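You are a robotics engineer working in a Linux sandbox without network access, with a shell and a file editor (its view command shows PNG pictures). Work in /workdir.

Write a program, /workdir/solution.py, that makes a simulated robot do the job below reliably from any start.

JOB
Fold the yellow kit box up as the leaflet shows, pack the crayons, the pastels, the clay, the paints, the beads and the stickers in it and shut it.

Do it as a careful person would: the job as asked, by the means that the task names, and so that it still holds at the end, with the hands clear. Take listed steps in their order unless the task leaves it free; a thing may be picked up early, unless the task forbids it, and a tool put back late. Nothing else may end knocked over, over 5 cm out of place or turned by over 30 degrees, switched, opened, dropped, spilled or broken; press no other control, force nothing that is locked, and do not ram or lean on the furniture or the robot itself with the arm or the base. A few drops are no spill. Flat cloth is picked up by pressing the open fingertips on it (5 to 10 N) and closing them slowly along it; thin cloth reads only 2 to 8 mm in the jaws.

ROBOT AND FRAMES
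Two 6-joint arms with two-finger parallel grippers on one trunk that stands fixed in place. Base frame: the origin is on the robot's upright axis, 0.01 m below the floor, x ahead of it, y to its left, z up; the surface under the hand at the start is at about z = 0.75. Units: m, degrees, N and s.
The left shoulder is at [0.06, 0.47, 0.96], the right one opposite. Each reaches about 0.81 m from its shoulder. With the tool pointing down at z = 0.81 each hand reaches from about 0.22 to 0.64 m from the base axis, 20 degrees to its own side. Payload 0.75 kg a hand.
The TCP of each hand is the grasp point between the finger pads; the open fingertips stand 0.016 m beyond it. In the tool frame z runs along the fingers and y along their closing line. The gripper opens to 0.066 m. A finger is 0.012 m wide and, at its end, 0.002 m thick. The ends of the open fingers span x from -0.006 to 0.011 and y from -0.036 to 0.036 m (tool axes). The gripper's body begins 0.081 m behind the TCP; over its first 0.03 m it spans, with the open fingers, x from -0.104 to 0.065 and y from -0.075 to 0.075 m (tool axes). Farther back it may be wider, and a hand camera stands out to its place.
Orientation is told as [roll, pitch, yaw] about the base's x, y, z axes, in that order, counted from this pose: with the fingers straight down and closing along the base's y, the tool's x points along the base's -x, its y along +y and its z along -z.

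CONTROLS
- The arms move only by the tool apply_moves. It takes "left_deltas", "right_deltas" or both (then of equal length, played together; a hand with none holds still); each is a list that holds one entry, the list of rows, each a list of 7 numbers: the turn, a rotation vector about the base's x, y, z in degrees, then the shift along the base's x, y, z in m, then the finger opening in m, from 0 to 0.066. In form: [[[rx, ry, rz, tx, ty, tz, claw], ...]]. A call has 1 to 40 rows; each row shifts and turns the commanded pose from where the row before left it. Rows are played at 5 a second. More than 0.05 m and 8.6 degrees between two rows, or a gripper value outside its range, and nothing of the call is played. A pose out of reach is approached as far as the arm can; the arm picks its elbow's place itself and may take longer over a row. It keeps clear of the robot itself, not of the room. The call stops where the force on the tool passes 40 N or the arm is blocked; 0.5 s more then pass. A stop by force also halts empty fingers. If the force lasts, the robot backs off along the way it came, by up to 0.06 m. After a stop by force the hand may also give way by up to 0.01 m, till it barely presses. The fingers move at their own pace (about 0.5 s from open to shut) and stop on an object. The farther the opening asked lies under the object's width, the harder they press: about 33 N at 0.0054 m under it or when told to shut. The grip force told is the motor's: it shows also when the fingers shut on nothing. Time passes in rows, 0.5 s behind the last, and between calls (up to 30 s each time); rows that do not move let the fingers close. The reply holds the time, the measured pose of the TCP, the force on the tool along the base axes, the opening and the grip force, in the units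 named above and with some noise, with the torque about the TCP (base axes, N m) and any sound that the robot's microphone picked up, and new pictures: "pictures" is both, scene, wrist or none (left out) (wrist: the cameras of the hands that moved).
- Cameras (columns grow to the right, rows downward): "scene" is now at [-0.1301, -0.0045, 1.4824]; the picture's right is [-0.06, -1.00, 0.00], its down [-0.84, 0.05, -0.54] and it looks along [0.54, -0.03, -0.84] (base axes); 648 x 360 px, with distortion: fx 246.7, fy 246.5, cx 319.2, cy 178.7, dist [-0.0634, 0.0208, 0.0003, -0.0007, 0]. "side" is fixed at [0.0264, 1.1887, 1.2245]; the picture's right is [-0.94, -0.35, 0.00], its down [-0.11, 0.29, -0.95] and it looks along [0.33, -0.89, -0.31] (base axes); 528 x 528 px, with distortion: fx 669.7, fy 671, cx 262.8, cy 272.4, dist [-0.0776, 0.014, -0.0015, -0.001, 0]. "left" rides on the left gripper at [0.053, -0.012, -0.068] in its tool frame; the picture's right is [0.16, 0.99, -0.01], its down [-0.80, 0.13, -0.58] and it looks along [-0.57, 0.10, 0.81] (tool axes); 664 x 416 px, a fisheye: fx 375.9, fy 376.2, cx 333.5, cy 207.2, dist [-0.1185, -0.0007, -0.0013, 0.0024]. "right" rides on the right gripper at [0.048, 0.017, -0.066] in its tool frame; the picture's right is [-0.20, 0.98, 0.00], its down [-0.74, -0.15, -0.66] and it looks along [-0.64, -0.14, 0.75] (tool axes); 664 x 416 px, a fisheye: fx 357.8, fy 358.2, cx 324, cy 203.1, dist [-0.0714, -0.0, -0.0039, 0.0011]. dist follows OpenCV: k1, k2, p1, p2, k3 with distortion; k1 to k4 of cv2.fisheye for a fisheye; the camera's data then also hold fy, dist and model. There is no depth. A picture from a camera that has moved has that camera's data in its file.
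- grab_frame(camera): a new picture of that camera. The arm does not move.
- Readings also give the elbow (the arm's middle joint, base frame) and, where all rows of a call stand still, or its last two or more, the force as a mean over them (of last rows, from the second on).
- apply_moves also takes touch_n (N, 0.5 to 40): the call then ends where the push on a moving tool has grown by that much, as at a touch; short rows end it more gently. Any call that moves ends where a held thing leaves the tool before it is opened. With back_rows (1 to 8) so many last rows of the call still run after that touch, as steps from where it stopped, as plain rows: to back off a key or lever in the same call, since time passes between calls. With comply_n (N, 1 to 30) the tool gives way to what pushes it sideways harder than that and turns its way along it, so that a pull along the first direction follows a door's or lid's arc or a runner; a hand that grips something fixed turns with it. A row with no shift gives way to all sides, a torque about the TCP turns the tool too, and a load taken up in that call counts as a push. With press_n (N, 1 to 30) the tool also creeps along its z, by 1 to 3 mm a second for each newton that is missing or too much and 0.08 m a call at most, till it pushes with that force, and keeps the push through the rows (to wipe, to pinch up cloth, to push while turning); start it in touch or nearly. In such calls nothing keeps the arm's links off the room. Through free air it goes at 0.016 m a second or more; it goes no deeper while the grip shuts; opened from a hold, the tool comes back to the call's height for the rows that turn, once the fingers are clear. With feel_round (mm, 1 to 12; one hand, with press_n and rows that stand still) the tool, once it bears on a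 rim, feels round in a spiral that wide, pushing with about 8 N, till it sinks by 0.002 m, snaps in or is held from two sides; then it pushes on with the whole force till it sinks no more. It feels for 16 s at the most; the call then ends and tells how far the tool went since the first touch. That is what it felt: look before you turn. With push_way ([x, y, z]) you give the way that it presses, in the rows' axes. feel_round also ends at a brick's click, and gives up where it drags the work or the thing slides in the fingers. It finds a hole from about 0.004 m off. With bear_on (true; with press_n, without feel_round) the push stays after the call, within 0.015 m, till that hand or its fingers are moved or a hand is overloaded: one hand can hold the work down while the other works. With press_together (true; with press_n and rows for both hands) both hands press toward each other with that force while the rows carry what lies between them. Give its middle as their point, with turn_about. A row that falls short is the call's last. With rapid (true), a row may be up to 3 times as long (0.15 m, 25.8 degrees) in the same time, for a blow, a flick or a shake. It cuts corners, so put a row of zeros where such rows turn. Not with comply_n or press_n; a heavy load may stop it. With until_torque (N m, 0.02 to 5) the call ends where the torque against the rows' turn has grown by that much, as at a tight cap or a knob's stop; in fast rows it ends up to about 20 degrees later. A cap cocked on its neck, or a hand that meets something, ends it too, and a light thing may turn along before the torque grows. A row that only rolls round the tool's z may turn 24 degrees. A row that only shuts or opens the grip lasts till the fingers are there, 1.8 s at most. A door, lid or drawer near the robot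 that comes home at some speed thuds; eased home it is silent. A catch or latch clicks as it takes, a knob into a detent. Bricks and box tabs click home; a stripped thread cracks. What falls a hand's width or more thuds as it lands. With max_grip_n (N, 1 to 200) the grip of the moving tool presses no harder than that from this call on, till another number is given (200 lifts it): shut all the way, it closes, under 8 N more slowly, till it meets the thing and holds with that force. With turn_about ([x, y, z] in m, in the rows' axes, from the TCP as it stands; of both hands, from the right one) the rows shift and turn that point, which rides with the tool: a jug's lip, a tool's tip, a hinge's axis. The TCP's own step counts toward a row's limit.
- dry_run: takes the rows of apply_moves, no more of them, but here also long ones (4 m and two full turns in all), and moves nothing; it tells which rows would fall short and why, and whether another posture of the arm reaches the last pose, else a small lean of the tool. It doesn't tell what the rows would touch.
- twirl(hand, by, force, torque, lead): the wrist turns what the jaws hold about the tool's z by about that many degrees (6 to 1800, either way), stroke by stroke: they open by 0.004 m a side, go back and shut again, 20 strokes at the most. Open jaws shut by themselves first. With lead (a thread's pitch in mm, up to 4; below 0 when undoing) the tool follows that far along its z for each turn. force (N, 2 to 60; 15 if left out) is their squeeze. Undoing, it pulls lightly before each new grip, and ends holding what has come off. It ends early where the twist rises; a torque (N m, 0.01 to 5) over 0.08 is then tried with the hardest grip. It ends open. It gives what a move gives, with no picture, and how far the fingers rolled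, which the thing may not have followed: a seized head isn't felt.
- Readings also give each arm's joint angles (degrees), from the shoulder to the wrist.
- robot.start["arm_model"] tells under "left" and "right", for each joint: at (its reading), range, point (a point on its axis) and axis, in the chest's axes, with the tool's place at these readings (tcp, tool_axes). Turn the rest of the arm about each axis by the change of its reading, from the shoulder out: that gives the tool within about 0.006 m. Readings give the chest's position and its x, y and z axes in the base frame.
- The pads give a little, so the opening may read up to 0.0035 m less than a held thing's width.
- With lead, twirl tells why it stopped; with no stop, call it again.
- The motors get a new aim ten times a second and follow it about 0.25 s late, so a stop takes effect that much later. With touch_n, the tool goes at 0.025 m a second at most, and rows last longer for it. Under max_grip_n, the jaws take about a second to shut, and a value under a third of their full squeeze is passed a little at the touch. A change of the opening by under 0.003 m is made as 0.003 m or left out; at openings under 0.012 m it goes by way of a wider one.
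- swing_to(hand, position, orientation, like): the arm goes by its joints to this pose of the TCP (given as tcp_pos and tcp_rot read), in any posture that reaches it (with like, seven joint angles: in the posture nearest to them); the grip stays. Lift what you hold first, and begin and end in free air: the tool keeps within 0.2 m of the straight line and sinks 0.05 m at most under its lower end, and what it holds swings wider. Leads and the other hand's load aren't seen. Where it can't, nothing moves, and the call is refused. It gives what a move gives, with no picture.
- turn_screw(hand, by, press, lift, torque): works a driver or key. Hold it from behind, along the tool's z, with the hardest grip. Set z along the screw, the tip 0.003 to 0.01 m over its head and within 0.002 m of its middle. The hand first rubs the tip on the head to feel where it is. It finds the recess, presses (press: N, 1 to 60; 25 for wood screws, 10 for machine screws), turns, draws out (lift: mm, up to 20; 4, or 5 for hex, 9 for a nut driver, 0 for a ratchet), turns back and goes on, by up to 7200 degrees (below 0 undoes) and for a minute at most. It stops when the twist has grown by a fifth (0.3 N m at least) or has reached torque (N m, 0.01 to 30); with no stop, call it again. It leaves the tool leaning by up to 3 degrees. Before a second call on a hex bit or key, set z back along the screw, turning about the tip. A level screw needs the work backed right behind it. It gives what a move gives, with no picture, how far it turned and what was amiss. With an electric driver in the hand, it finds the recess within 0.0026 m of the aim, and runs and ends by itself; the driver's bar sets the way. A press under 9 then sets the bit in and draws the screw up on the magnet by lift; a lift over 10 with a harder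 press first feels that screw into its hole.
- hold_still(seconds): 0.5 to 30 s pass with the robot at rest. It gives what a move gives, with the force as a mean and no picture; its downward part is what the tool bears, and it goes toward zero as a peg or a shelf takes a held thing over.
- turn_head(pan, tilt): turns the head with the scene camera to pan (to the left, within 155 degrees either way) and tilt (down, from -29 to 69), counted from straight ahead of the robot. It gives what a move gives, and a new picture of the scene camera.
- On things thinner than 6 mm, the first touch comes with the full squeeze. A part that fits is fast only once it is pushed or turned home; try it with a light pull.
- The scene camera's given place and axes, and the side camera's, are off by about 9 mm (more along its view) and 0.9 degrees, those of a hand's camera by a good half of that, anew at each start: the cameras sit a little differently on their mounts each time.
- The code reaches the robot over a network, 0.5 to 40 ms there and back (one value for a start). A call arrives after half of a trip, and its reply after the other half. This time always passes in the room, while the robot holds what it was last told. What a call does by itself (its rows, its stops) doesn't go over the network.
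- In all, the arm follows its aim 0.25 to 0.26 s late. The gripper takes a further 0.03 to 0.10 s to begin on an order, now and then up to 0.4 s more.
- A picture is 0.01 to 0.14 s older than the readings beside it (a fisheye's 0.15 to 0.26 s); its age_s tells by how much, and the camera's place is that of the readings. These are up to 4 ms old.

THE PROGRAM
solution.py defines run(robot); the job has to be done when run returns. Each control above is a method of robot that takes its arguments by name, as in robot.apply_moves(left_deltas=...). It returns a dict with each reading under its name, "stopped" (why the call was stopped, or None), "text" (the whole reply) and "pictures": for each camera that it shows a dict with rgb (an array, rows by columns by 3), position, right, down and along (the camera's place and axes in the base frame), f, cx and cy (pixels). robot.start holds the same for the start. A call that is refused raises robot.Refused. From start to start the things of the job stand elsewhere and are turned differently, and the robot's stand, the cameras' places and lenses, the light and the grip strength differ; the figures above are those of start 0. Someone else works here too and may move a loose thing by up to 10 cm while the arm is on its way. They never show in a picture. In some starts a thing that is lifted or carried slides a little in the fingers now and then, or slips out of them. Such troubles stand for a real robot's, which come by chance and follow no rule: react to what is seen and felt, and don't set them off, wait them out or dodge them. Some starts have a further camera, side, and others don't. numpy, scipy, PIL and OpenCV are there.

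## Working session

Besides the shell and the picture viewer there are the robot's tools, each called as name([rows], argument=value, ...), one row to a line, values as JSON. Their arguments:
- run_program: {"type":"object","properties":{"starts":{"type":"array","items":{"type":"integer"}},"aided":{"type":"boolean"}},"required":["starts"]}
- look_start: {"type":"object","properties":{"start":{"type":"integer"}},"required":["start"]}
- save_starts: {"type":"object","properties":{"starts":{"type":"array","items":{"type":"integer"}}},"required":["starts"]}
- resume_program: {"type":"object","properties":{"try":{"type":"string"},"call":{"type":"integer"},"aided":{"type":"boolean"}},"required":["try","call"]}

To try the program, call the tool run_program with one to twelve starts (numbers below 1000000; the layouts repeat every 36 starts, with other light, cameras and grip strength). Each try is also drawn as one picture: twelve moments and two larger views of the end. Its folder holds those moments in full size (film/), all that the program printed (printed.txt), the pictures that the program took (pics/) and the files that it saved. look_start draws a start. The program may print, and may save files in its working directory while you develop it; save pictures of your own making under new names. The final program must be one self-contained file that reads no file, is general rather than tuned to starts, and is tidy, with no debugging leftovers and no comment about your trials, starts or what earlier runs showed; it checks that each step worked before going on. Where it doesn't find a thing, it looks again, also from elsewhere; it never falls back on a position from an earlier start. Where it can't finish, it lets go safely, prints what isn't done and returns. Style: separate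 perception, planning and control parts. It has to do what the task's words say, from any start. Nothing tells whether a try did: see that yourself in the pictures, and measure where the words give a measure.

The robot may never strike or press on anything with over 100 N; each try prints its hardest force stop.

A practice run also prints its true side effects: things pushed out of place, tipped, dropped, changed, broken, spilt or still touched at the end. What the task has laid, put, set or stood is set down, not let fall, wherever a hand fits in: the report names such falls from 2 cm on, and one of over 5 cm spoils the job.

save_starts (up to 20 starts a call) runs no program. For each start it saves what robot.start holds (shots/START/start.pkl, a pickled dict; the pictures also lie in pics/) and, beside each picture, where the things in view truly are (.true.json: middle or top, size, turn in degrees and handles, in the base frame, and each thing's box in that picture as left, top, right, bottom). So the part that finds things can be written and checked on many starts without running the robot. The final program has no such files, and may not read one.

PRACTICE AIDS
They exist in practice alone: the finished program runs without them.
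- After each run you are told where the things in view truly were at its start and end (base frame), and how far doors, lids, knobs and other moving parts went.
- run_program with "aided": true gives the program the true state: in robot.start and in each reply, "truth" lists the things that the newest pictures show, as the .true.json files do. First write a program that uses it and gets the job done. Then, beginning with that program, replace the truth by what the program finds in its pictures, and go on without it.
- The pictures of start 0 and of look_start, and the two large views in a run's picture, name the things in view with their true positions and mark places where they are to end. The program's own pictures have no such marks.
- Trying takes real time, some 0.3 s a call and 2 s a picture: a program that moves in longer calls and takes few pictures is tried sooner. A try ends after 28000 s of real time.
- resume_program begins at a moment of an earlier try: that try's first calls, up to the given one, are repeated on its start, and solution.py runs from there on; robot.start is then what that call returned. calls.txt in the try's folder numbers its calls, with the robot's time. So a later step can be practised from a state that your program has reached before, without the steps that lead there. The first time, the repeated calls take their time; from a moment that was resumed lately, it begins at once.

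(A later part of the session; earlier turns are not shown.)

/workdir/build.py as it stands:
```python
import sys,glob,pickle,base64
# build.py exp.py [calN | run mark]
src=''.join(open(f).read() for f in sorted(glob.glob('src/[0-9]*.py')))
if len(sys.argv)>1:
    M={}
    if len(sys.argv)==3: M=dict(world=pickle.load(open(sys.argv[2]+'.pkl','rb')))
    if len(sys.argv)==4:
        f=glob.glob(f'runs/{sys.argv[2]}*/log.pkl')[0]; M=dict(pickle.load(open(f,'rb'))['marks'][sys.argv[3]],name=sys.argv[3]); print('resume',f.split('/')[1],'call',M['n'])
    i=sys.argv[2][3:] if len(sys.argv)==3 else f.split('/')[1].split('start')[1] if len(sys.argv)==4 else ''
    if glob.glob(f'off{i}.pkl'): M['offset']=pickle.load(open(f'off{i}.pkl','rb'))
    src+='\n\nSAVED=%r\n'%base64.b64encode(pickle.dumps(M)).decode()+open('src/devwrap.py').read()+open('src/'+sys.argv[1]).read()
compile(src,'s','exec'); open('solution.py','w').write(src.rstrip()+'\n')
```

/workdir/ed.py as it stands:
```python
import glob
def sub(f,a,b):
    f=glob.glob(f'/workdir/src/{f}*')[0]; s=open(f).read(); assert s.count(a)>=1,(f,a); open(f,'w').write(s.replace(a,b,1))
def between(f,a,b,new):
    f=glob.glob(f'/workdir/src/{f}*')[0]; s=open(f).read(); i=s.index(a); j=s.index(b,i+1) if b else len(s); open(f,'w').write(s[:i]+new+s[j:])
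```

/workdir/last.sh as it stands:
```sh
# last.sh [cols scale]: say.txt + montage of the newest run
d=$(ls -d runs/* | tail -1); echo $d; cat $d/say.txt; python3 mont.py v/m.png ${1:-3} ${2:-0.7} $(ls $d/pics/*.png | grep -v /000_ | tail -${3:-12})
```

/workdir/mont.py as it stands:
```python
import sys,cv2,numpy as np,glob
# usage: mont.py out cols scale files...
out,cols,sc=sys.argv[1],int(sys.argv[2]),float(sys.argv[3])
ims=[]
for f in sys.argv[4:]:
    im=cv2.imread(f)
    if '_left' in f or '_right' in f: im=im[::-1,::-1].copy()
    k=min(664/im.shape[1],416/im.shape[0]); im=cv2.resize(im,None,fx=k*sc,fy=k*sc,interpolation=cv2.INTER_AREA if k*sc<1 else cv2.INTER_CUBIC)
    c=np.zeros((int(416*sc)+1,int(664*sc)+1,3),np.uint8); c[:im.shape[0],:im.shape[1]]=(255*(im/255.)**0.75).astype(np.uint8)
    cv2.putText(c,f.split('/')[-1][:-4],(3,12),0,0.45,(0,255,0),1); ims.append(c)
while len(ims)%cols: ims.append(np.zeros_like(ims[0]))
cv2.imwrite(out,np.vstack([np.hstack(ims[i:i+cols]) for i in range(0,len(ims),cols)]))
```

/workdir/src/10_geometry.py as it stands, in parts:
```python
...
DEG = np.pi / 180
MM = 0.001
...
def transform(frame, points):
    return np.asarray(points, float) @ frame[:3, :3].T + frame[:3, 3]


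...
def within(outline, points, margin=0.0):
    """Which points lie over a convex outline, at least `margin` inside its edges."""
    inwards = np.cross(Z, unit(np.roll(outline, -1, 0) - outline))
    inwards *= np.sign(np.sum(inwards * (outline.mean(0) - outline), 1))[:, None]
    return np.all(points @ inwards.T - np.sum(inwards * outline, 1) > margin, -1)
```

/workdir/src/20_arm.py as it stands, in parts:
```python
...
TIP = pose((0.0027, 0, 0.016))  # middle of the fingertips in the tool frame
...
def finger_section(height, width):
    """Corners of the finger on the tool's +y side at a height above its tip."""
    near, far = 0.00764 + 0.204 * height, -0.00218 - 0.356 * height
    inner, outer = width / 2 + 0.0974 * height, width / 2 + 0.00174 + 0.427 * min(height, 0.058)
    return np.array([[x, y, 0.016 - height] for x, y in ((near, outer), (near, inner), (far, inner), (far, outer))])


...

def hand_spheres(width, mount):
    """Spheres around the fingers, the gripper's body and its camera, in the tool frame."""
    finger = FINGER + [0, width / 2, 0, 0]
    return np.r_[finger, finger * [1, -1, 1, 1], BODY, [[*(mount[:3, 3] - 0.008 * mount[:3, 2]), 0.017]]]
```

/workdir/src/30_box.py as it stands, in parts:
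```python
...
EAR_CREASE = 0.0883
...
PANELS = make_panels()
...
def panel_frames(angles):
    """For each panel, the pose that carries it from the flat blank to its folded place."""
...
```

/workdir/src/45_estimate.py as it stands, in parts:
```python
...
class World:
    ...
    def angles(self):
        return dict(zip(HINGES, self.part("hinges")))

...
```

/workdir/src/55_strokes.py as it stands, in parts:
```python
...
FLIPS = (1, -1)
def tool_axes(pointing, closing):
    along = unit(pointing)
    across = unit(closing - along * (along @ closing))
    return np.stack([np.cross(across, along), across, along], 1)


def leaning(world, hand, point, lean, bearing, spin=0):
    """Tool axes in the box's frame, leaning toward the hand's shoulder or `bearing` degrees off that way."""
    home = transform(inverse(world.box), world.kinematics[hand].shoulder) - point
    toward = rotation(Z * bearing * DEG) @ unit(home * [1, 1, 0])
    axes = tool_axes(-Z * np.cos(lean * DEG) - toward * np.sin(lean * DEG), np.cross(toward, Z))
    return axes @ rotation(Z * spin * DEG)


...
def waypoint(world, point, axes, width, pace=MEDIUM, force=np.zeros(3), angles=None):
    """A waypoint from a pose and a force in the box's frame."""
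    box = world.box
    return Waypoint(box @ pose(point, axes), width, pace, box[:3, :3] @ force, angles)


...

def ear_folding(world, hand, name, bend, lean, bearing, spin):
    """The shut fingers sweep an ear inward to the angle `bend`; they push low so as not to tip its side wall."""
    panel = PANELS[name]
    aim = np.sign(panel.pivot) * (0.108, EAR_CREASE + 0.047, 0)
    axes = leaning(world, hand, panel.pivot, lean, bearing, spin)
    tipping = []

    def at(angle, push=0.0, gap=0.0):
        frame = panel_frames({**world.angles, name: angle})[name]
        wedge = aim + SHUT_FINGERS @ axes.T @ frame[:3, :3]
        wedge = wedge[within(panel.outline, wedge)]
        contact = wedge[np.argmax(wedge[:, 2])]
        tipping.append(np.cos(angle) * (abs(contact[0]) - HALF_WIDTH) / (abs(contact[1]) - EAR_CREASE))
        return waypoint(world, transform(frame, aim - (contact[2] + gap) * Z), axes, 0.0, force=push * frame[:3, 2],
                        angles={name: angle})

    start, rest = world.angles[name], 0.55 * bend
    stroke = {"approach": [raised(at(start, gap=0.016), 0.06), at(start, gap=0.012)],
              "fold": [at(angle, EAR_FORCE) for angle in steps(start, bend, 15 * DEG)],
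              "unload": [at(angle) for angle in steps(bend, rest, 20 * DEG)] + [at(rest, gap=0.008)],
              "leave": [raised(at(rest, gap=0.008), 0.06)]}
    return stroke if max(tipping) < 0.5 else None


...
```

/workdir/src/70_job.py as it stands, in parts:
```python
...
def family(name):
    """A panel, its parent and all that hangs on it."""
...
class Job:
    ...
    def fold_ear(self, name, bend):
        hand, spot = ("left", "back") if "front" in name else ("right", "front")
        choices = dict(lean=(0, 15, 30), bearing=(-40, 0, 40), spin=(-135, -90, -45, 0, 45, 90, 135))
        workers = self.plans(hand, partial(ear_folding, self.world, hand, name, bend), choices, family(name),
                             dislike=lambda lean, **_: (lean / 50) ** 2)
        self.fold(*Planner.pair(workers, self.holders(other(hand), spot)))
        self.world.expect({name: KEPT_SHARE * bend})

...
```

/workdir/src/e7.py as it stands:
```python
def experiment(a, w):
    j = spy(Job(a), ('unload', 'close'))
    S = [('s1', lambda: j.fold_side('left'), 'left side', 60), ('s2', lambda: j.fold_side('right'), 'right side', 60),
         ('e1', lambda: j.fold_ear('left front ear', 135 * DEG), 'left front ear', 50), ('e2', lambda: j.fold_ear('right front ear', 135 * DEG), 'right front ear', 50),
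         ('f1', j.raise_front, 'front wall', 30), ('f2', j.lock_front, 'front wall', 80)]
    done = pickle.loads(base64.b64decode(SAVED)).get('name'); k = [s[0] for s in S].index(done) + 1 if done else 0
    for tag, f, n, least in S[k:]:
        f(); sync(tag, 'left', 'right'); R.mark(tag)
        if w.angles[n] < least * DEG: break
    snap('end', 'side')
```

```bash
cd /workdir && python3 - <<'EOF'
from ed import *
between('55','def ear_folding','    start, rest = world.angles[name], 0.55 * bend\n    stroke','''def ear_folding(world, hand, name, bend, lean, bearing, flip):
    """One finger sweeps an ear inward to the angle `bend`; it pushes low so as not to tip the side wall."""
    panel, width = PANELS[name], 0.04
    aim = np.sign(panel.pivot) * (0.108, EAR_CREASE + 0.046, 0)
    pointing = leaning(world, hand, panel.pivot, lean, bearing)[:, 2]
    tipping = []

    def at(angle, push=0.0, gap=0.0):
        frame, facing = (panel_frames({**world.angles, name: each})[name] for each in (angle, np.clip(angle, 0, 80 * DEG)))
        axes = tool_axes(pointing, -flip * facing[:3, 2])
        finger = aim + (FINGER_EDGES * [1, flip, 1]) @ axes.T @ frame[:3, :3]
        finger = finger[within(panel.outline, finger)]
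        contact = finger[np.argmax(finger[:, 2])]
        tipping.append(np.cos(angle) * (contact[2] - finger[:4, 2].max()))
        point = transform(frame, aim - (contact[2] + gap) * Z) - flip * axes[:, 1] * width / 2
        return waypoint(world, point, axes, width, force=push * frame[:3, 2], angles={name: angle})

''')
sub('55','max(tipping) < 0.5','max(tipping) < 3 * MM')
between('20','SHUT_FINGERS','\n\ndef hand_sph','FINGER_EDGES = np.concatenate([finger_section(height, 0) - TIP[:3, 3] for height in np.arange(0, 0.06, MM)])\n')
sub('70','''choices = dict(lean=(0, 15, 30), bearing=(-40, 0, 40), spin=(-135, -90, -45, 0, 45, 90, 135))''','''choices = dict(lean=(0, 10, 20, 30), bearing=(-75, -50, -25, 0, 25, 50, 75), flip=FLIPS)''')
sub('70','''hand, name, bend), choices, family(name),''','''hand, name, bend), choices, family(name) + ["floor", "front wall", "wall top", "inner wall", "back wall", "lid"],''')
EOF
python3 build.py e7.py cal1 && time python3 mock.py 1; grep plan /tmp/mock/say.txt
```

```text
ok time 167 calls 87 pics 19
[1] plan left 1.73 {'along': -0.07, 'lean': -30, 'flip': 1, 'first_tilt': 5, 'last_tilt': 0} [-28.2  58.   54.5 -34.3  59.3  65.3]
[1] plan right 0.09 {'x': 0.04, 'y': 0.06, 'lean': 15, 'bearing': -25, 'spin': 0} [ 52.1  40.8  84.7 -10.6  40.   33.1]
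[21] plan left 0.18 {'along': -0.07, 'lean': -10, 'flip': -1, 'first_tilt': 20, 'last_tilt': 20} [-59.6  35.6  94.2   3.5  41.   17.2]
[21] plan right 0.18 {'x': 0.0, 'y': 0.06, 'lean': 15, 'bearing': 50, 'spin': 180} [ 42.1  48.7  69.5  14.9  52.6 115.5]
[41] plan left 0.29 {'lean': 20, 'bearing': -25, 'flip': 1} [-30.7  45.   78.3 -17.1  42.8  57.8]
[41] plan right 0.07 {'x': -0.04, 'y': 0.17, 'lean': 15, 'bearing': 50, 'spin': 180} [ 29.9  45.3  76.7  15.6  49.2 114. ]
[56] plan left 0.10 {'lean': 10, 'bearing': -25, 'flip': -1} [-51.2  30.6 104.2 -10.4  39.5  35.7]
[56] plan right 0.05 {'x': -0.04, 'y': 0.17, 'lean': 15, 'bearing': 50, 'spin': 180} [ 29.9  45.3  76.7  15.6  49.2 114. ]
[71] plan left 0.91 {'along': -0.025, 'lean': 20, 'flip': -1, 'first_tilt': 10, 'last_tilt': 20} [-43.5  32.2 103.6  24.   31.8 104.3]
[71] plan right 0.36 {'x': 0.0, 'y': 0.06, 'lean': 38, 'bearing': 50, 'spin': 180} [34.8 46.3 83.4 51.9 42.5 79.2]
[91] plan left 0.06 {'along': 0, 'lean': 10, 'flip': -1, 'tilt': 10} [-43.3  26.4  97.2   1.9  45.  123.4]
[91] plan right 0.12 {'x': 0.0, 'y': 0.06, 'lean': 15, 'bearing': 25, 'spin': 180} [ 44.2  45.6  75.7   9.5  44.4 144.7]
real	0m10.699s
user	0m9.679s
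sys	0m0.067s
```

run_program(starts=[1], aided=true)

```text
start 1: the program ran to its end; ended at 32 s after 17 calls; force stops 0; side effects: none; picture: runs/018_start1/film.png
truly, at the start (base frame, m): yellow kit box middle [0.439, 0.0, 0.75], turned -169.0 degrees; crayons middle [0.403, 0.405, 0.757], turned -76.0 degrees; yellow kit box inside top [0.44, -0.002, 0.752], turned -169.0 degrees; pastels middle [0.587, 0.298, 0.758], turned -150.0 degrees; clay middle [0.333, -0.355, 0.76], turned 172.0 degrees; paints middle [0.335, 0.305, 0.758], turned -150.0 degrees; beads middle [0.621, -0.319, 0.759], turned -76.0 degrees; stickers middle [0.584, -0.494, 0.756], turned -10.0 degrees; yellow kit box right back ear middle [0.342, -0.138, 0.75], turned to 0.0 degrees (shut 90.0, open 0.0); yellow kit box right lid wing middle [0.374, -0.249, 0.75], turned to 0.0 degrees (shut 90.0, open 0.0); yellow kit box back wall middle [0.462, -0.115, 0.75], turned to -0.0 degrees (shut 90.0, open 0.0); yellow kit box lid middle [0.483, -0.225, 0.75], turned to 0.0 degrees (shut 90.0, open 0.0); yellow kit box right front ear middle [0.298, 0.092, 0.75], turned to -0.0 degrees (shut 90.0, open 0.0); yellow kit box front wall middle [0.417, 0.114, 0.75], turned to -0.0 degrees (shut 90.0, open 0.0); yellow kit box wall top middle [0.412, 0.142, 0.75], turned to -0.0 degrees (shut 90.0, open 0.0); yellow kit box inner wall middle [0.407, 0.17, 0.75], turned to 0.0 degrees (shut 90.0, open 0.0)
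truly, at the end (base frame, m): yellow kit box middle [0.439, -0.001, 0.75], turned -169.0 degrees; crayons middle [0.403, 0.405, 0.757], turned -76.0 degrees; yellow kit box inside top [0.439, -0.003, 0.752], turned -169.0 degrees; pastels middle [0.587, 0.298, 0.758], turned -150.0 degrees; clay middle [0.333, -0.355, 0.76], turned 172.0 degrees; paints middle [0.335, 0.305, 0.758], turned -150.0 degrees; beads middle [0.621, -0.319, 0.759], turned -76.0 degrees; stickers middle [0.584, -0.494, 0.756], turned -10.0 degrees; yellow kit box left front ear middle [0.536, 0.137, 0.75], turned to -0.0 degrees (shut 90.0, open 0.0); yellow kit box back wall middle [0.461, -0.116, 0.75], turned to 0.0 degrees (shut 90.0, open 0.0); yellow kit box left side middle [0.558, 0.022, 0.75], turned to 0.1 degrees (shut 90.0, open 0.0); yellow kit box front wall middle [0.417, 0.114, 0.75], turned to 0.0 degrees (shut 90.0, open 0.0); yellow kit box right back ear middle [0.341, -0.138, 0.75], turned to 0.0 degrees (shut 90.0, open 0.0); yellow kit box right side middle [0.319, -0.024, 0.75], turned to 0.0 degrees (shut 90.0, open 0.0); yellow kit box wall top middle [0.411, 0.141, 0.75], turned to -0.0 degrees (shut 90.0, open 0.0); yellow kit box inner wall middle [0.406, 0.169, 0.75], turned to -0.0 degrees (shut 90.0, open 0.0)
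truly, parts that move: yellow kit box right back ear turns from 90 (shut) to 0 (open) degrees: 0 at the start, 0 to 0 on the way, 0 at the end; yellow kit box right lid wing turns from 90 (shut) to 0 (open) degrees: 0 at the start, 0 to 0 on the way, 0 at the end; yellow kit box back wall turns from 90 (shut) to 0 (open) degrees: -0 at the start, -0 to -0 on the way, 0 at the end; yellow kit box lid turns from 90 (shut) to 0 (open) degrees: 0 at the start, 0 to 0 on the way, 0 at the end; yellow kit box right front ear turns from 90 (shut) to 0 (open) degrees: -0 at the start, -0 to -0 on the way, -0 at the end; yellow kit box front wall turns from 90 (shut) to 0 (open) degrees: -0 at the start, -0 to -0 on the way, 0 at the end; yellow kit box wall top turns from 90 (shut) to 0 (open) degrees: -0 at the start, -0 to -0 on the way, -0 at the end; yellow kit box inner wall turns from 90 (shut) to 0 (open) degrees: 0 at the start, 0 to 0 on the way, -0 at the end
```

```bash
cd /workdir && sh last.sh 5 0.45 20 | grep -v plan
```

```text
runs/018_start1
[5] heights [0.3 7.6] [1.9 2.4] [0.3 2.4] share 0.37
[6] pinched [0.8 2.2] 0.0608
[7] rolled 0.0462
[10] before unload l at [  6.4 -63.    9.5] miss [ 37.7   7.  -16.4] push [ 0.3 -0.9  0.7] F [1 0 3] w 66
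[11] before unload TRUE ([0.439, -0.001, 0.75], -169.0, 0) 
[16] s1 TRUE ([0.439, -0.001, 0.75], -169.0, 0) 
[16] == mark s1 t 32.0
[17] end TRUE ([0.439, -0.001, 0.75], -169.0, 0) 
```

View /workdir/v/m.png

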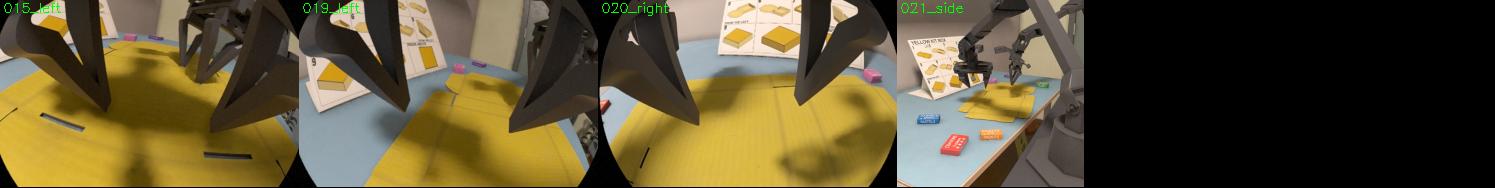

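```bash
cd /workdir && ls && wc -l src/*.py
```

```text
build.py
cal0.pkl
cal1.pkl
calls.py
dev.py
ed.py
fing.py
fitkin.py
fitkin2.py
fitservo.py
flat.py
geo0.py
kin.pkl
last.sh
lib.py
mock.py
mont.py
off0.pkl
off1.pkl
pics
plot.py
runs
shots
solution.py
src
start0
t1.py
v
   87 src/10_geometry.py
  106 src/20_arm.py
   81 src/30_box.py
  114 src/40_vision.py
  199 src/45_estimate.py
  138 src/50_plan.py
  205 src/55_strokes.py
  151 src/60_control.py
  115 src/70_job.py
   38 src/base0.py
   89 src/devwrap.py
   30 src/e1.py
   41 src/e2.py
   18 src/e3.py
   22 src/e4.py
   21 src/e5.py
   14 src/e6.py
   10 src/e7.py
   17 src/e8.py
   27 src/kin0.py
 1523 total
```

```bash
cd /workdir && cat src/10_geometry.py src/20_arm.py src/30_box.py
```

```text
"""Folds the yellow kit box, packs the six packs into it and shuts it."""
import itertools
from collections import namedtuple
from functools import partial

import cv2
import numpy as np
from scipy.spatial.distance import cdist
from scipy.spatial.transform import Rotation

# ======================================================================================
# Geometry
# ======================================================================================
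DEG = np.pi / 180
MM = 0.001
X, Y, Z = np.eye(3)
HANDS = ("left", "right")
Solid = namedtuple("Solid", "pose size")


class Failure(Exception):
    """A step that cannot be done or did not work."""


def unit(v):
    v = np.asarray(v, float)
    return v / (np.linalg.norm(v, axis=-1, keepdims=True) + 1e-12)


def polar(angle):
    return np.array([np.cos(angle), np.sin(angle)])


def wrap(angle):
    return (angle + np.pi) % (2 * np.pi) - np.pi


def rotation(vector):
    return cv2.Rodrigues(np.asarray(vector, float))[0]


def rotation_vector(matrix):
    return Rotation.from_matrix(matrix).as_rotvec()


def pose(position=(0, 0, 0), axes=np.eye(3)):
    result = np.eye(4)
    result[:3, :3], result[:3, 3] = axes, position
    return result


def small_pose(twist):
    """Pose from a rotation vector followed by a shift."""
    return pose(twist[3:], rotation(twist[:3]))


def inverse(frame):
    return pose(-frame[:3, :3].T @ frame[:3, 3], frame[:3, :3].T)


def transform(frame, points):
    return np.asarray(points, float) @ frame[:3, :3].T + frame[:3, 3]


def turn_about(point, axis, angle):
    axes = rotation(np.asarray(axis) * angle)
    return pose(point - axes @ point, axes)


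def blend(start, end, share):
    turn = rotation_vector(end[:3, :3] @ start[:3, :3].T)
    return pose(start[:3, 3] + share * (end[:3, 3] - start[:3, 3]), rotation(share * turn) @ start[:3, :3])


def separation(start, end):
    """Distance and angle between two poses."""
    return (np.linalg.norm(end[:3, 3] - start[:3, 3]),
            np.linalg.norm(rotation_vector(end[:3, :3] @ start[:3, :3].T)))


def within(outline, points, margin=0.0):
    """Which points lie over a convex outline, at least `margin` inside its edges."""
    inwards = np.cross(Z, unit(np.roll(outline, -1, 0) - outline))
    inwards *= np.sign(np.sum(inwards * (outline.mean(0) - outline), 1))[:, None]
    return np.all(points @ inwards.T - np.sum(inwards * outline, 1) > margin, -1)


# ======================================================================================
# Model of the arms
# ======================================================================================
OPEN = 0.066
TOOL_DOWN = np.diag([-1.0, 1.0, -1.0])
TIP = pose((0.0027, 0, 0.016))  # middle of the fingertips in the tool frame
UPPER_ARM = np.array([0.05955, 0, 0.3])
FOREARM = 0.3
WRIST_TO_TCP = 0.1997
JOINT_RANGE = DEG * np.array([[-175, -104, 2, -175, -105, -175], [175, 70, 178, 175, 126, 175]])
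JOINT_STIFFNESS = np.array([43.0, 265, 227, 78, 37, 10.4])  # N m / rad
SAG_PER_LOAD = DEG * np.array([0, 2.57, 1.70, 3.59, 3.22, 0])
FRICTION = DEG * np.array([0.06, -0.06, 0.11, 0.15, 0.17, 0.18])
FRICTION_PER_LOAD = DEG * np.array([0, 2.01, 0.79, 1.72, 1.07, 0])
START_LEAD = DEG * np.array([0, 0.22, 0.05, 0, 0, 0])


class Kinematics:
    """The nominal chain of one arm, as its readings have it."""

    def __init__(self, hand):
        self.hand = hand
        self.mirror = -1 if hand == "left" else 1
        self.shoulder = np.array([0.06, -0.47 * self.mirror, 0.96])

    def chain(self, q):
        """The TCP's pose, and a point and the direction of each joint's axis."""
        frames = [rotation(Z * q[0])]
        for axis, angle in zip((Y, Y, Z, Y, Z), q[1:]):
            frames.append(frames[-1] @ rotation(axis * angle))
        elbow = self.shoulder + frames[1] @ UPPER_ARM
        wrist = elbow + frames[2][:, 2] * FOREARM
        points = np.array([self.shoulder, self.shoulder, elbow, wrist, wrist, wrist])
        axes = np.array([frame[:, column] for frame, column in zip(frames, (2, 1, 1, 2, 1, 2))])
        return pose(wrist + frames[5][:, 2] * WRIST_TO_TCP, frames[5]), points, axes

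    def forward(self, q):
        return self.chain(q)[0]

    def solve(self, tcp, near=None):
        """Joint angles for a TCP pose, or None when it is out of reach."""
        wrist = tcp[:3, 3] - tcp[:3, 2] * WRIST_TO_TCP - self.shoulder
        upper, kink = np.linalg.norm(UPPER_ARM), np.arctan2(UPPER_ARM[0], UPPER_ARM[2])
        cosine = (wrist @ wrist - upper ** 2 - FOREARM ** 2) / (2 * upper * FOREARM)
        if abs(cosine) > 1:
            return None
        bend = np.arccos(cosine)
        waist = np.arctan2(wrist[1], wrist[0])
        lift = (np.arctan2(np.hypot(*wrist[:2]), wrist[2]) - kink
                - np.arctan2(FOREARM * np.sin(bend), upper + FOREARM * cosine))
        rest = (rotation(Z * waist) @ rotation(Y * (lift + bend + kink))).T @ tcp[:3, :3]
        q = np.array([waist, lift, bend + kink, np.arctan2(rest[1, 2], rest[0, 2]),
                      np.arccos(np.clip(rest[2, 2], -1, 1)), np.arctan2(rest[2, 1], -rest[2, 0])])
        if near is None:
            return q
        flipped = q * [1, 1, 1, 1, -1, 1] + [0, 0, 0, np.pi, 0, np.pi]
        return min((near + wrap(option - near) for option in (q, flipped)), key=lambda o: np.abs(o - near).sum())

    def read_tcp(self, reply):
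        axes = Rotation.from_euler("xyz", reply[self.hand + "_tcp_rot"], degrees=True).as_matrix()
        return pose(reply[self.hand + "_tcp_pos"], axes @ TOOL_DOWN)

    def read_joints(self, reply):
        """The joint readings, sharpened by the finer reading of the TCP."""
        signs = [self.mirror, 1, 1, self.mirror, 1, self.mirror]
        coarse = DEG * np.array(reply[self.hand + "_joint angles"])[[0, 1, 3, 4, 5, 6]] * signs
        fine = self.solve(self.read_tcp(reply), coarse)
        return coarse if fine is None else fine

    def gravity_load(self, q):
        """The arm's own weight on each joint, as a lever in metres."""
        tcp, points, axes = self.chain(q)
        hand = 0.0784 * tcp[:3, 2] - 0.0026 * tcp[:3, 0]
        forearm = hand + points[3] - points[2]
        upper = points[2] - points[1]
        whole = forearm + 0.783 * upper - 0.111 * np.cross(axes[1], upper)
        levers = np.array([whole, whole, forearm, hand, hand, hand])
        return axes[:, 1] * levers[:, 0] - axes[:, 0] * levers[:, 1]

    def deflection(self, q, force):
        """How far the joints' aims must lead for the fingertips to push with a force."""
        tcp, points, axes = self.chain(q)
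        return np.cross(axes, (tcp @ TIP)[:3, 3] - points) @ force / JOINT_STIFFNESS


def finger_section(height, width):
    """Corners of the finger on the tool's +y side at a height above its tip."""
    near, far = 0.00764 + 0.204 * height, -0.00218 - 0.356 * height
    inner, outer = width / 2 + 0.0974 * height, width / 2 + 0.00174 + 0.427 * min(height, 0.058)
    return np.array([[x, y, 0.016 - height] for x, y in ((near, outer), (near, inner), (far, inner), (far, outer))])


FINGER = MM * np.array([(2.4, 2, 12, 5), (1.6, 4.5, 2, 8), (6, 8, -12, 8), (-5, 8, -12, 8), (9, 12, -27, 10),
                        (-11, 12, -27, 10), (12, 16, -44, 13), (-15, 16, -44, 13)])
FINGER_SPHERES = 2 * len(FINGER)
BODY = MM * np.array([(x, y, -80, 19) for x in (-11, 13) for y in (-60, -30, 0, 30, 60)]
                     + [(-5, 0, -112, 36), (-5, 0, -152, 36), (0, 0, -200, 45), (-50, 0, -120, 20), (-82, 0, -108, 29)])
FINGER_EDGES = np.concatenate([finger_section(height, 0) - TIP[:3, 3] for height in np.arange(0, 0.06, MM)])


def hand_spheres(width, mount):
    """Spheres around the fingers, the gripper's body and its camera, in the tool frame."""
    finger = FINGER + [0, width / 2, 0, 0]
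    return np.r_[finger, finger * [1, -1, 1, 1], BODY, [[*(mount[:3, 3] - 0.008 * mount[:3, 2]), 0.017]]]


# ======================================================================================
# Model of the box: origin under the middle of its floor, x to its right side, y to its back
# ======================================================================================
CARD = 0.003
HALF_WIDTH, HALF_DEPTH, WALL = 0.0965, 0.0915, 0.05
EAR_CREASE = 0.0883
Panel = namedtuple("Panel", "parent pivot axis outline creases")


def make_panels():
    """The blank's panels as they lie flat. `creases` numbers the outline's edges that are not cut."""
    def symmetric(half):
        return half + [(-x, y) for x, y in half[::-1]]

    panels = {
        "floor": Panel(None, (0, 0), X, symmetric([(0.0965, -0.0915), (0.0965, 0.0915)]), (0, 1, 2, 3)),
        "front wall": Panel("floor", (0, -0.0915), -X, symmetric([(0.097, -0.1415), (0.097, -0.0915)]), (1, 3)),
        "wall top": Panel("front wall", (0, -0.1415), -X, symmetric([(0.094, -0.1485), (0.094, -0.1415)]), (1, 3)),
        "inner wall": Panel("wall top", (0, -0.1485), -X, symmetric(
            [(0.036, -0.195), (0.038, -0.1975), (0.068, -0.1975), (0.07, -0.195), (0.0905, -0.195),
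             (0.0935, -0.1485)]), (5,)),
        "back wall": Panel("floor", (0, 0.0915), X, symmetric([(0.097, 0.0915), (0.097, 0.1417)]), (1, 3)),
        "lid": Panel("back wall", (0, 0.1417), X, symmetric([(0.094, 0.1417), (0.094, 0.3148)]), (0, 1, 2, 3)),
        "lid flap": Panel("lid", (0, 0.3148), X, symmetric([(0.09, 0.3148), (0.0785, 0.357)]), (3,)),
    }
    sided = {
        "side": Panel("floor", (0.0965, 0), -Y, [(0.0965, -0.0883), (0.1465, -0.0883), (0.1465, 0.0883),
                                                 (0.0965, 0.0883)], (0, 2, 3)),
        "front ear": Panel("side", (0.122, -0.0883), -X, [(0.1, -0.0883), (0.1, -0.1465), (0.135, -0.1465),
                                                          (0.1447, -0.127), (0.1447, -0.0883)], (4,)),
        "back ear": Panel("side", (0.122, 0.0883), X, [(0.145, 0.0883), (0.145, 0.125), (0.135, 0.1445),
                                                       (0.1, 0.1445), (0.1, 0.0883)], (4,)),
        "lid wing": Panel("lid", (0.092, 0.228), -Y, [(0.094, 0.147), (0.108, 0.153), (0.122, 0.168),
                                                      (0.1365, 0.193), (0.1367, 0.291), (0.094, 0.3088)], (5,)),
    }
    for side, sign in (("right", 1), ("left", -1)):
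        for name, panel in sided.items():
            panels[f"{side} {name}"] = Panel(
                f"{side} side" if panel.parent == "side" else panel.parent, (sign * panel.pivot[0], panel.pivot[1]),
                panel.axis * [1, sign, 1], [(sign * x, y) for x, y in panel.outline], panel.creases)
    return {name: panel._replace(pivot=np.array([*panel.pivot, CARD / 2]),
                                 outline=np.array([[x, y, CARD / 2] for x, y in panel.outline]))
            for name, panel in panels.items()}


PANELS = make_panels()
NAMES = list(PANELS)
HINGES = NAMES[1:]
FLAT_SOLIDS = {name: Solid(pose((panel.outline.min(0) + panel.outline.max(0)) / 2), np.ptp(panel.outline, axis=0) + CARD * Z)
               for name, panel in PANELS.items()}


def panel_frames(angles):
    """For each panel, the pose that carries it from the flat blank to its folded place."""
    frames = {"floor": np.eye(4)}
    for name in HINGES:
        panel = PANELS[name]
        frames[name] = frames[panel.parent] @ turn_about(panel.pivot, panel.axis, angles.get(name, 0.0))
    return frames


def sample_edges(step=0.004):
    """Points along the cut edges: place, outward direction and the panel's number."""
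    points, outwards, owners = [], [], []
    for number, panel in enumerate(PANELS.values()):
        for edge, (start, end) in enumerate(zip(panel.outline, np.roll(panel.outline, -1, 0))):
            length = np.linalg.norm(end - start)
            if edge in panel.creases or length < 0.008:
                continue
            outward = np.cross(unit(end - start), Z)
            outward *= np.sign(outward @ (start - panel.outline.mean(0)))
            for along in np.linspace(0.003, length - 0.003, max(1, int(length / step))):
                points.append(start + unit(end - start) * along)
                outwards.append(outward)
                owners.append(number)
    return np.array(points), np.array(outwards), np.array(owners)


EDGE_POINTS, EDGE_OUTWARDS, EDGE_OWNERS = sample_edges()
```

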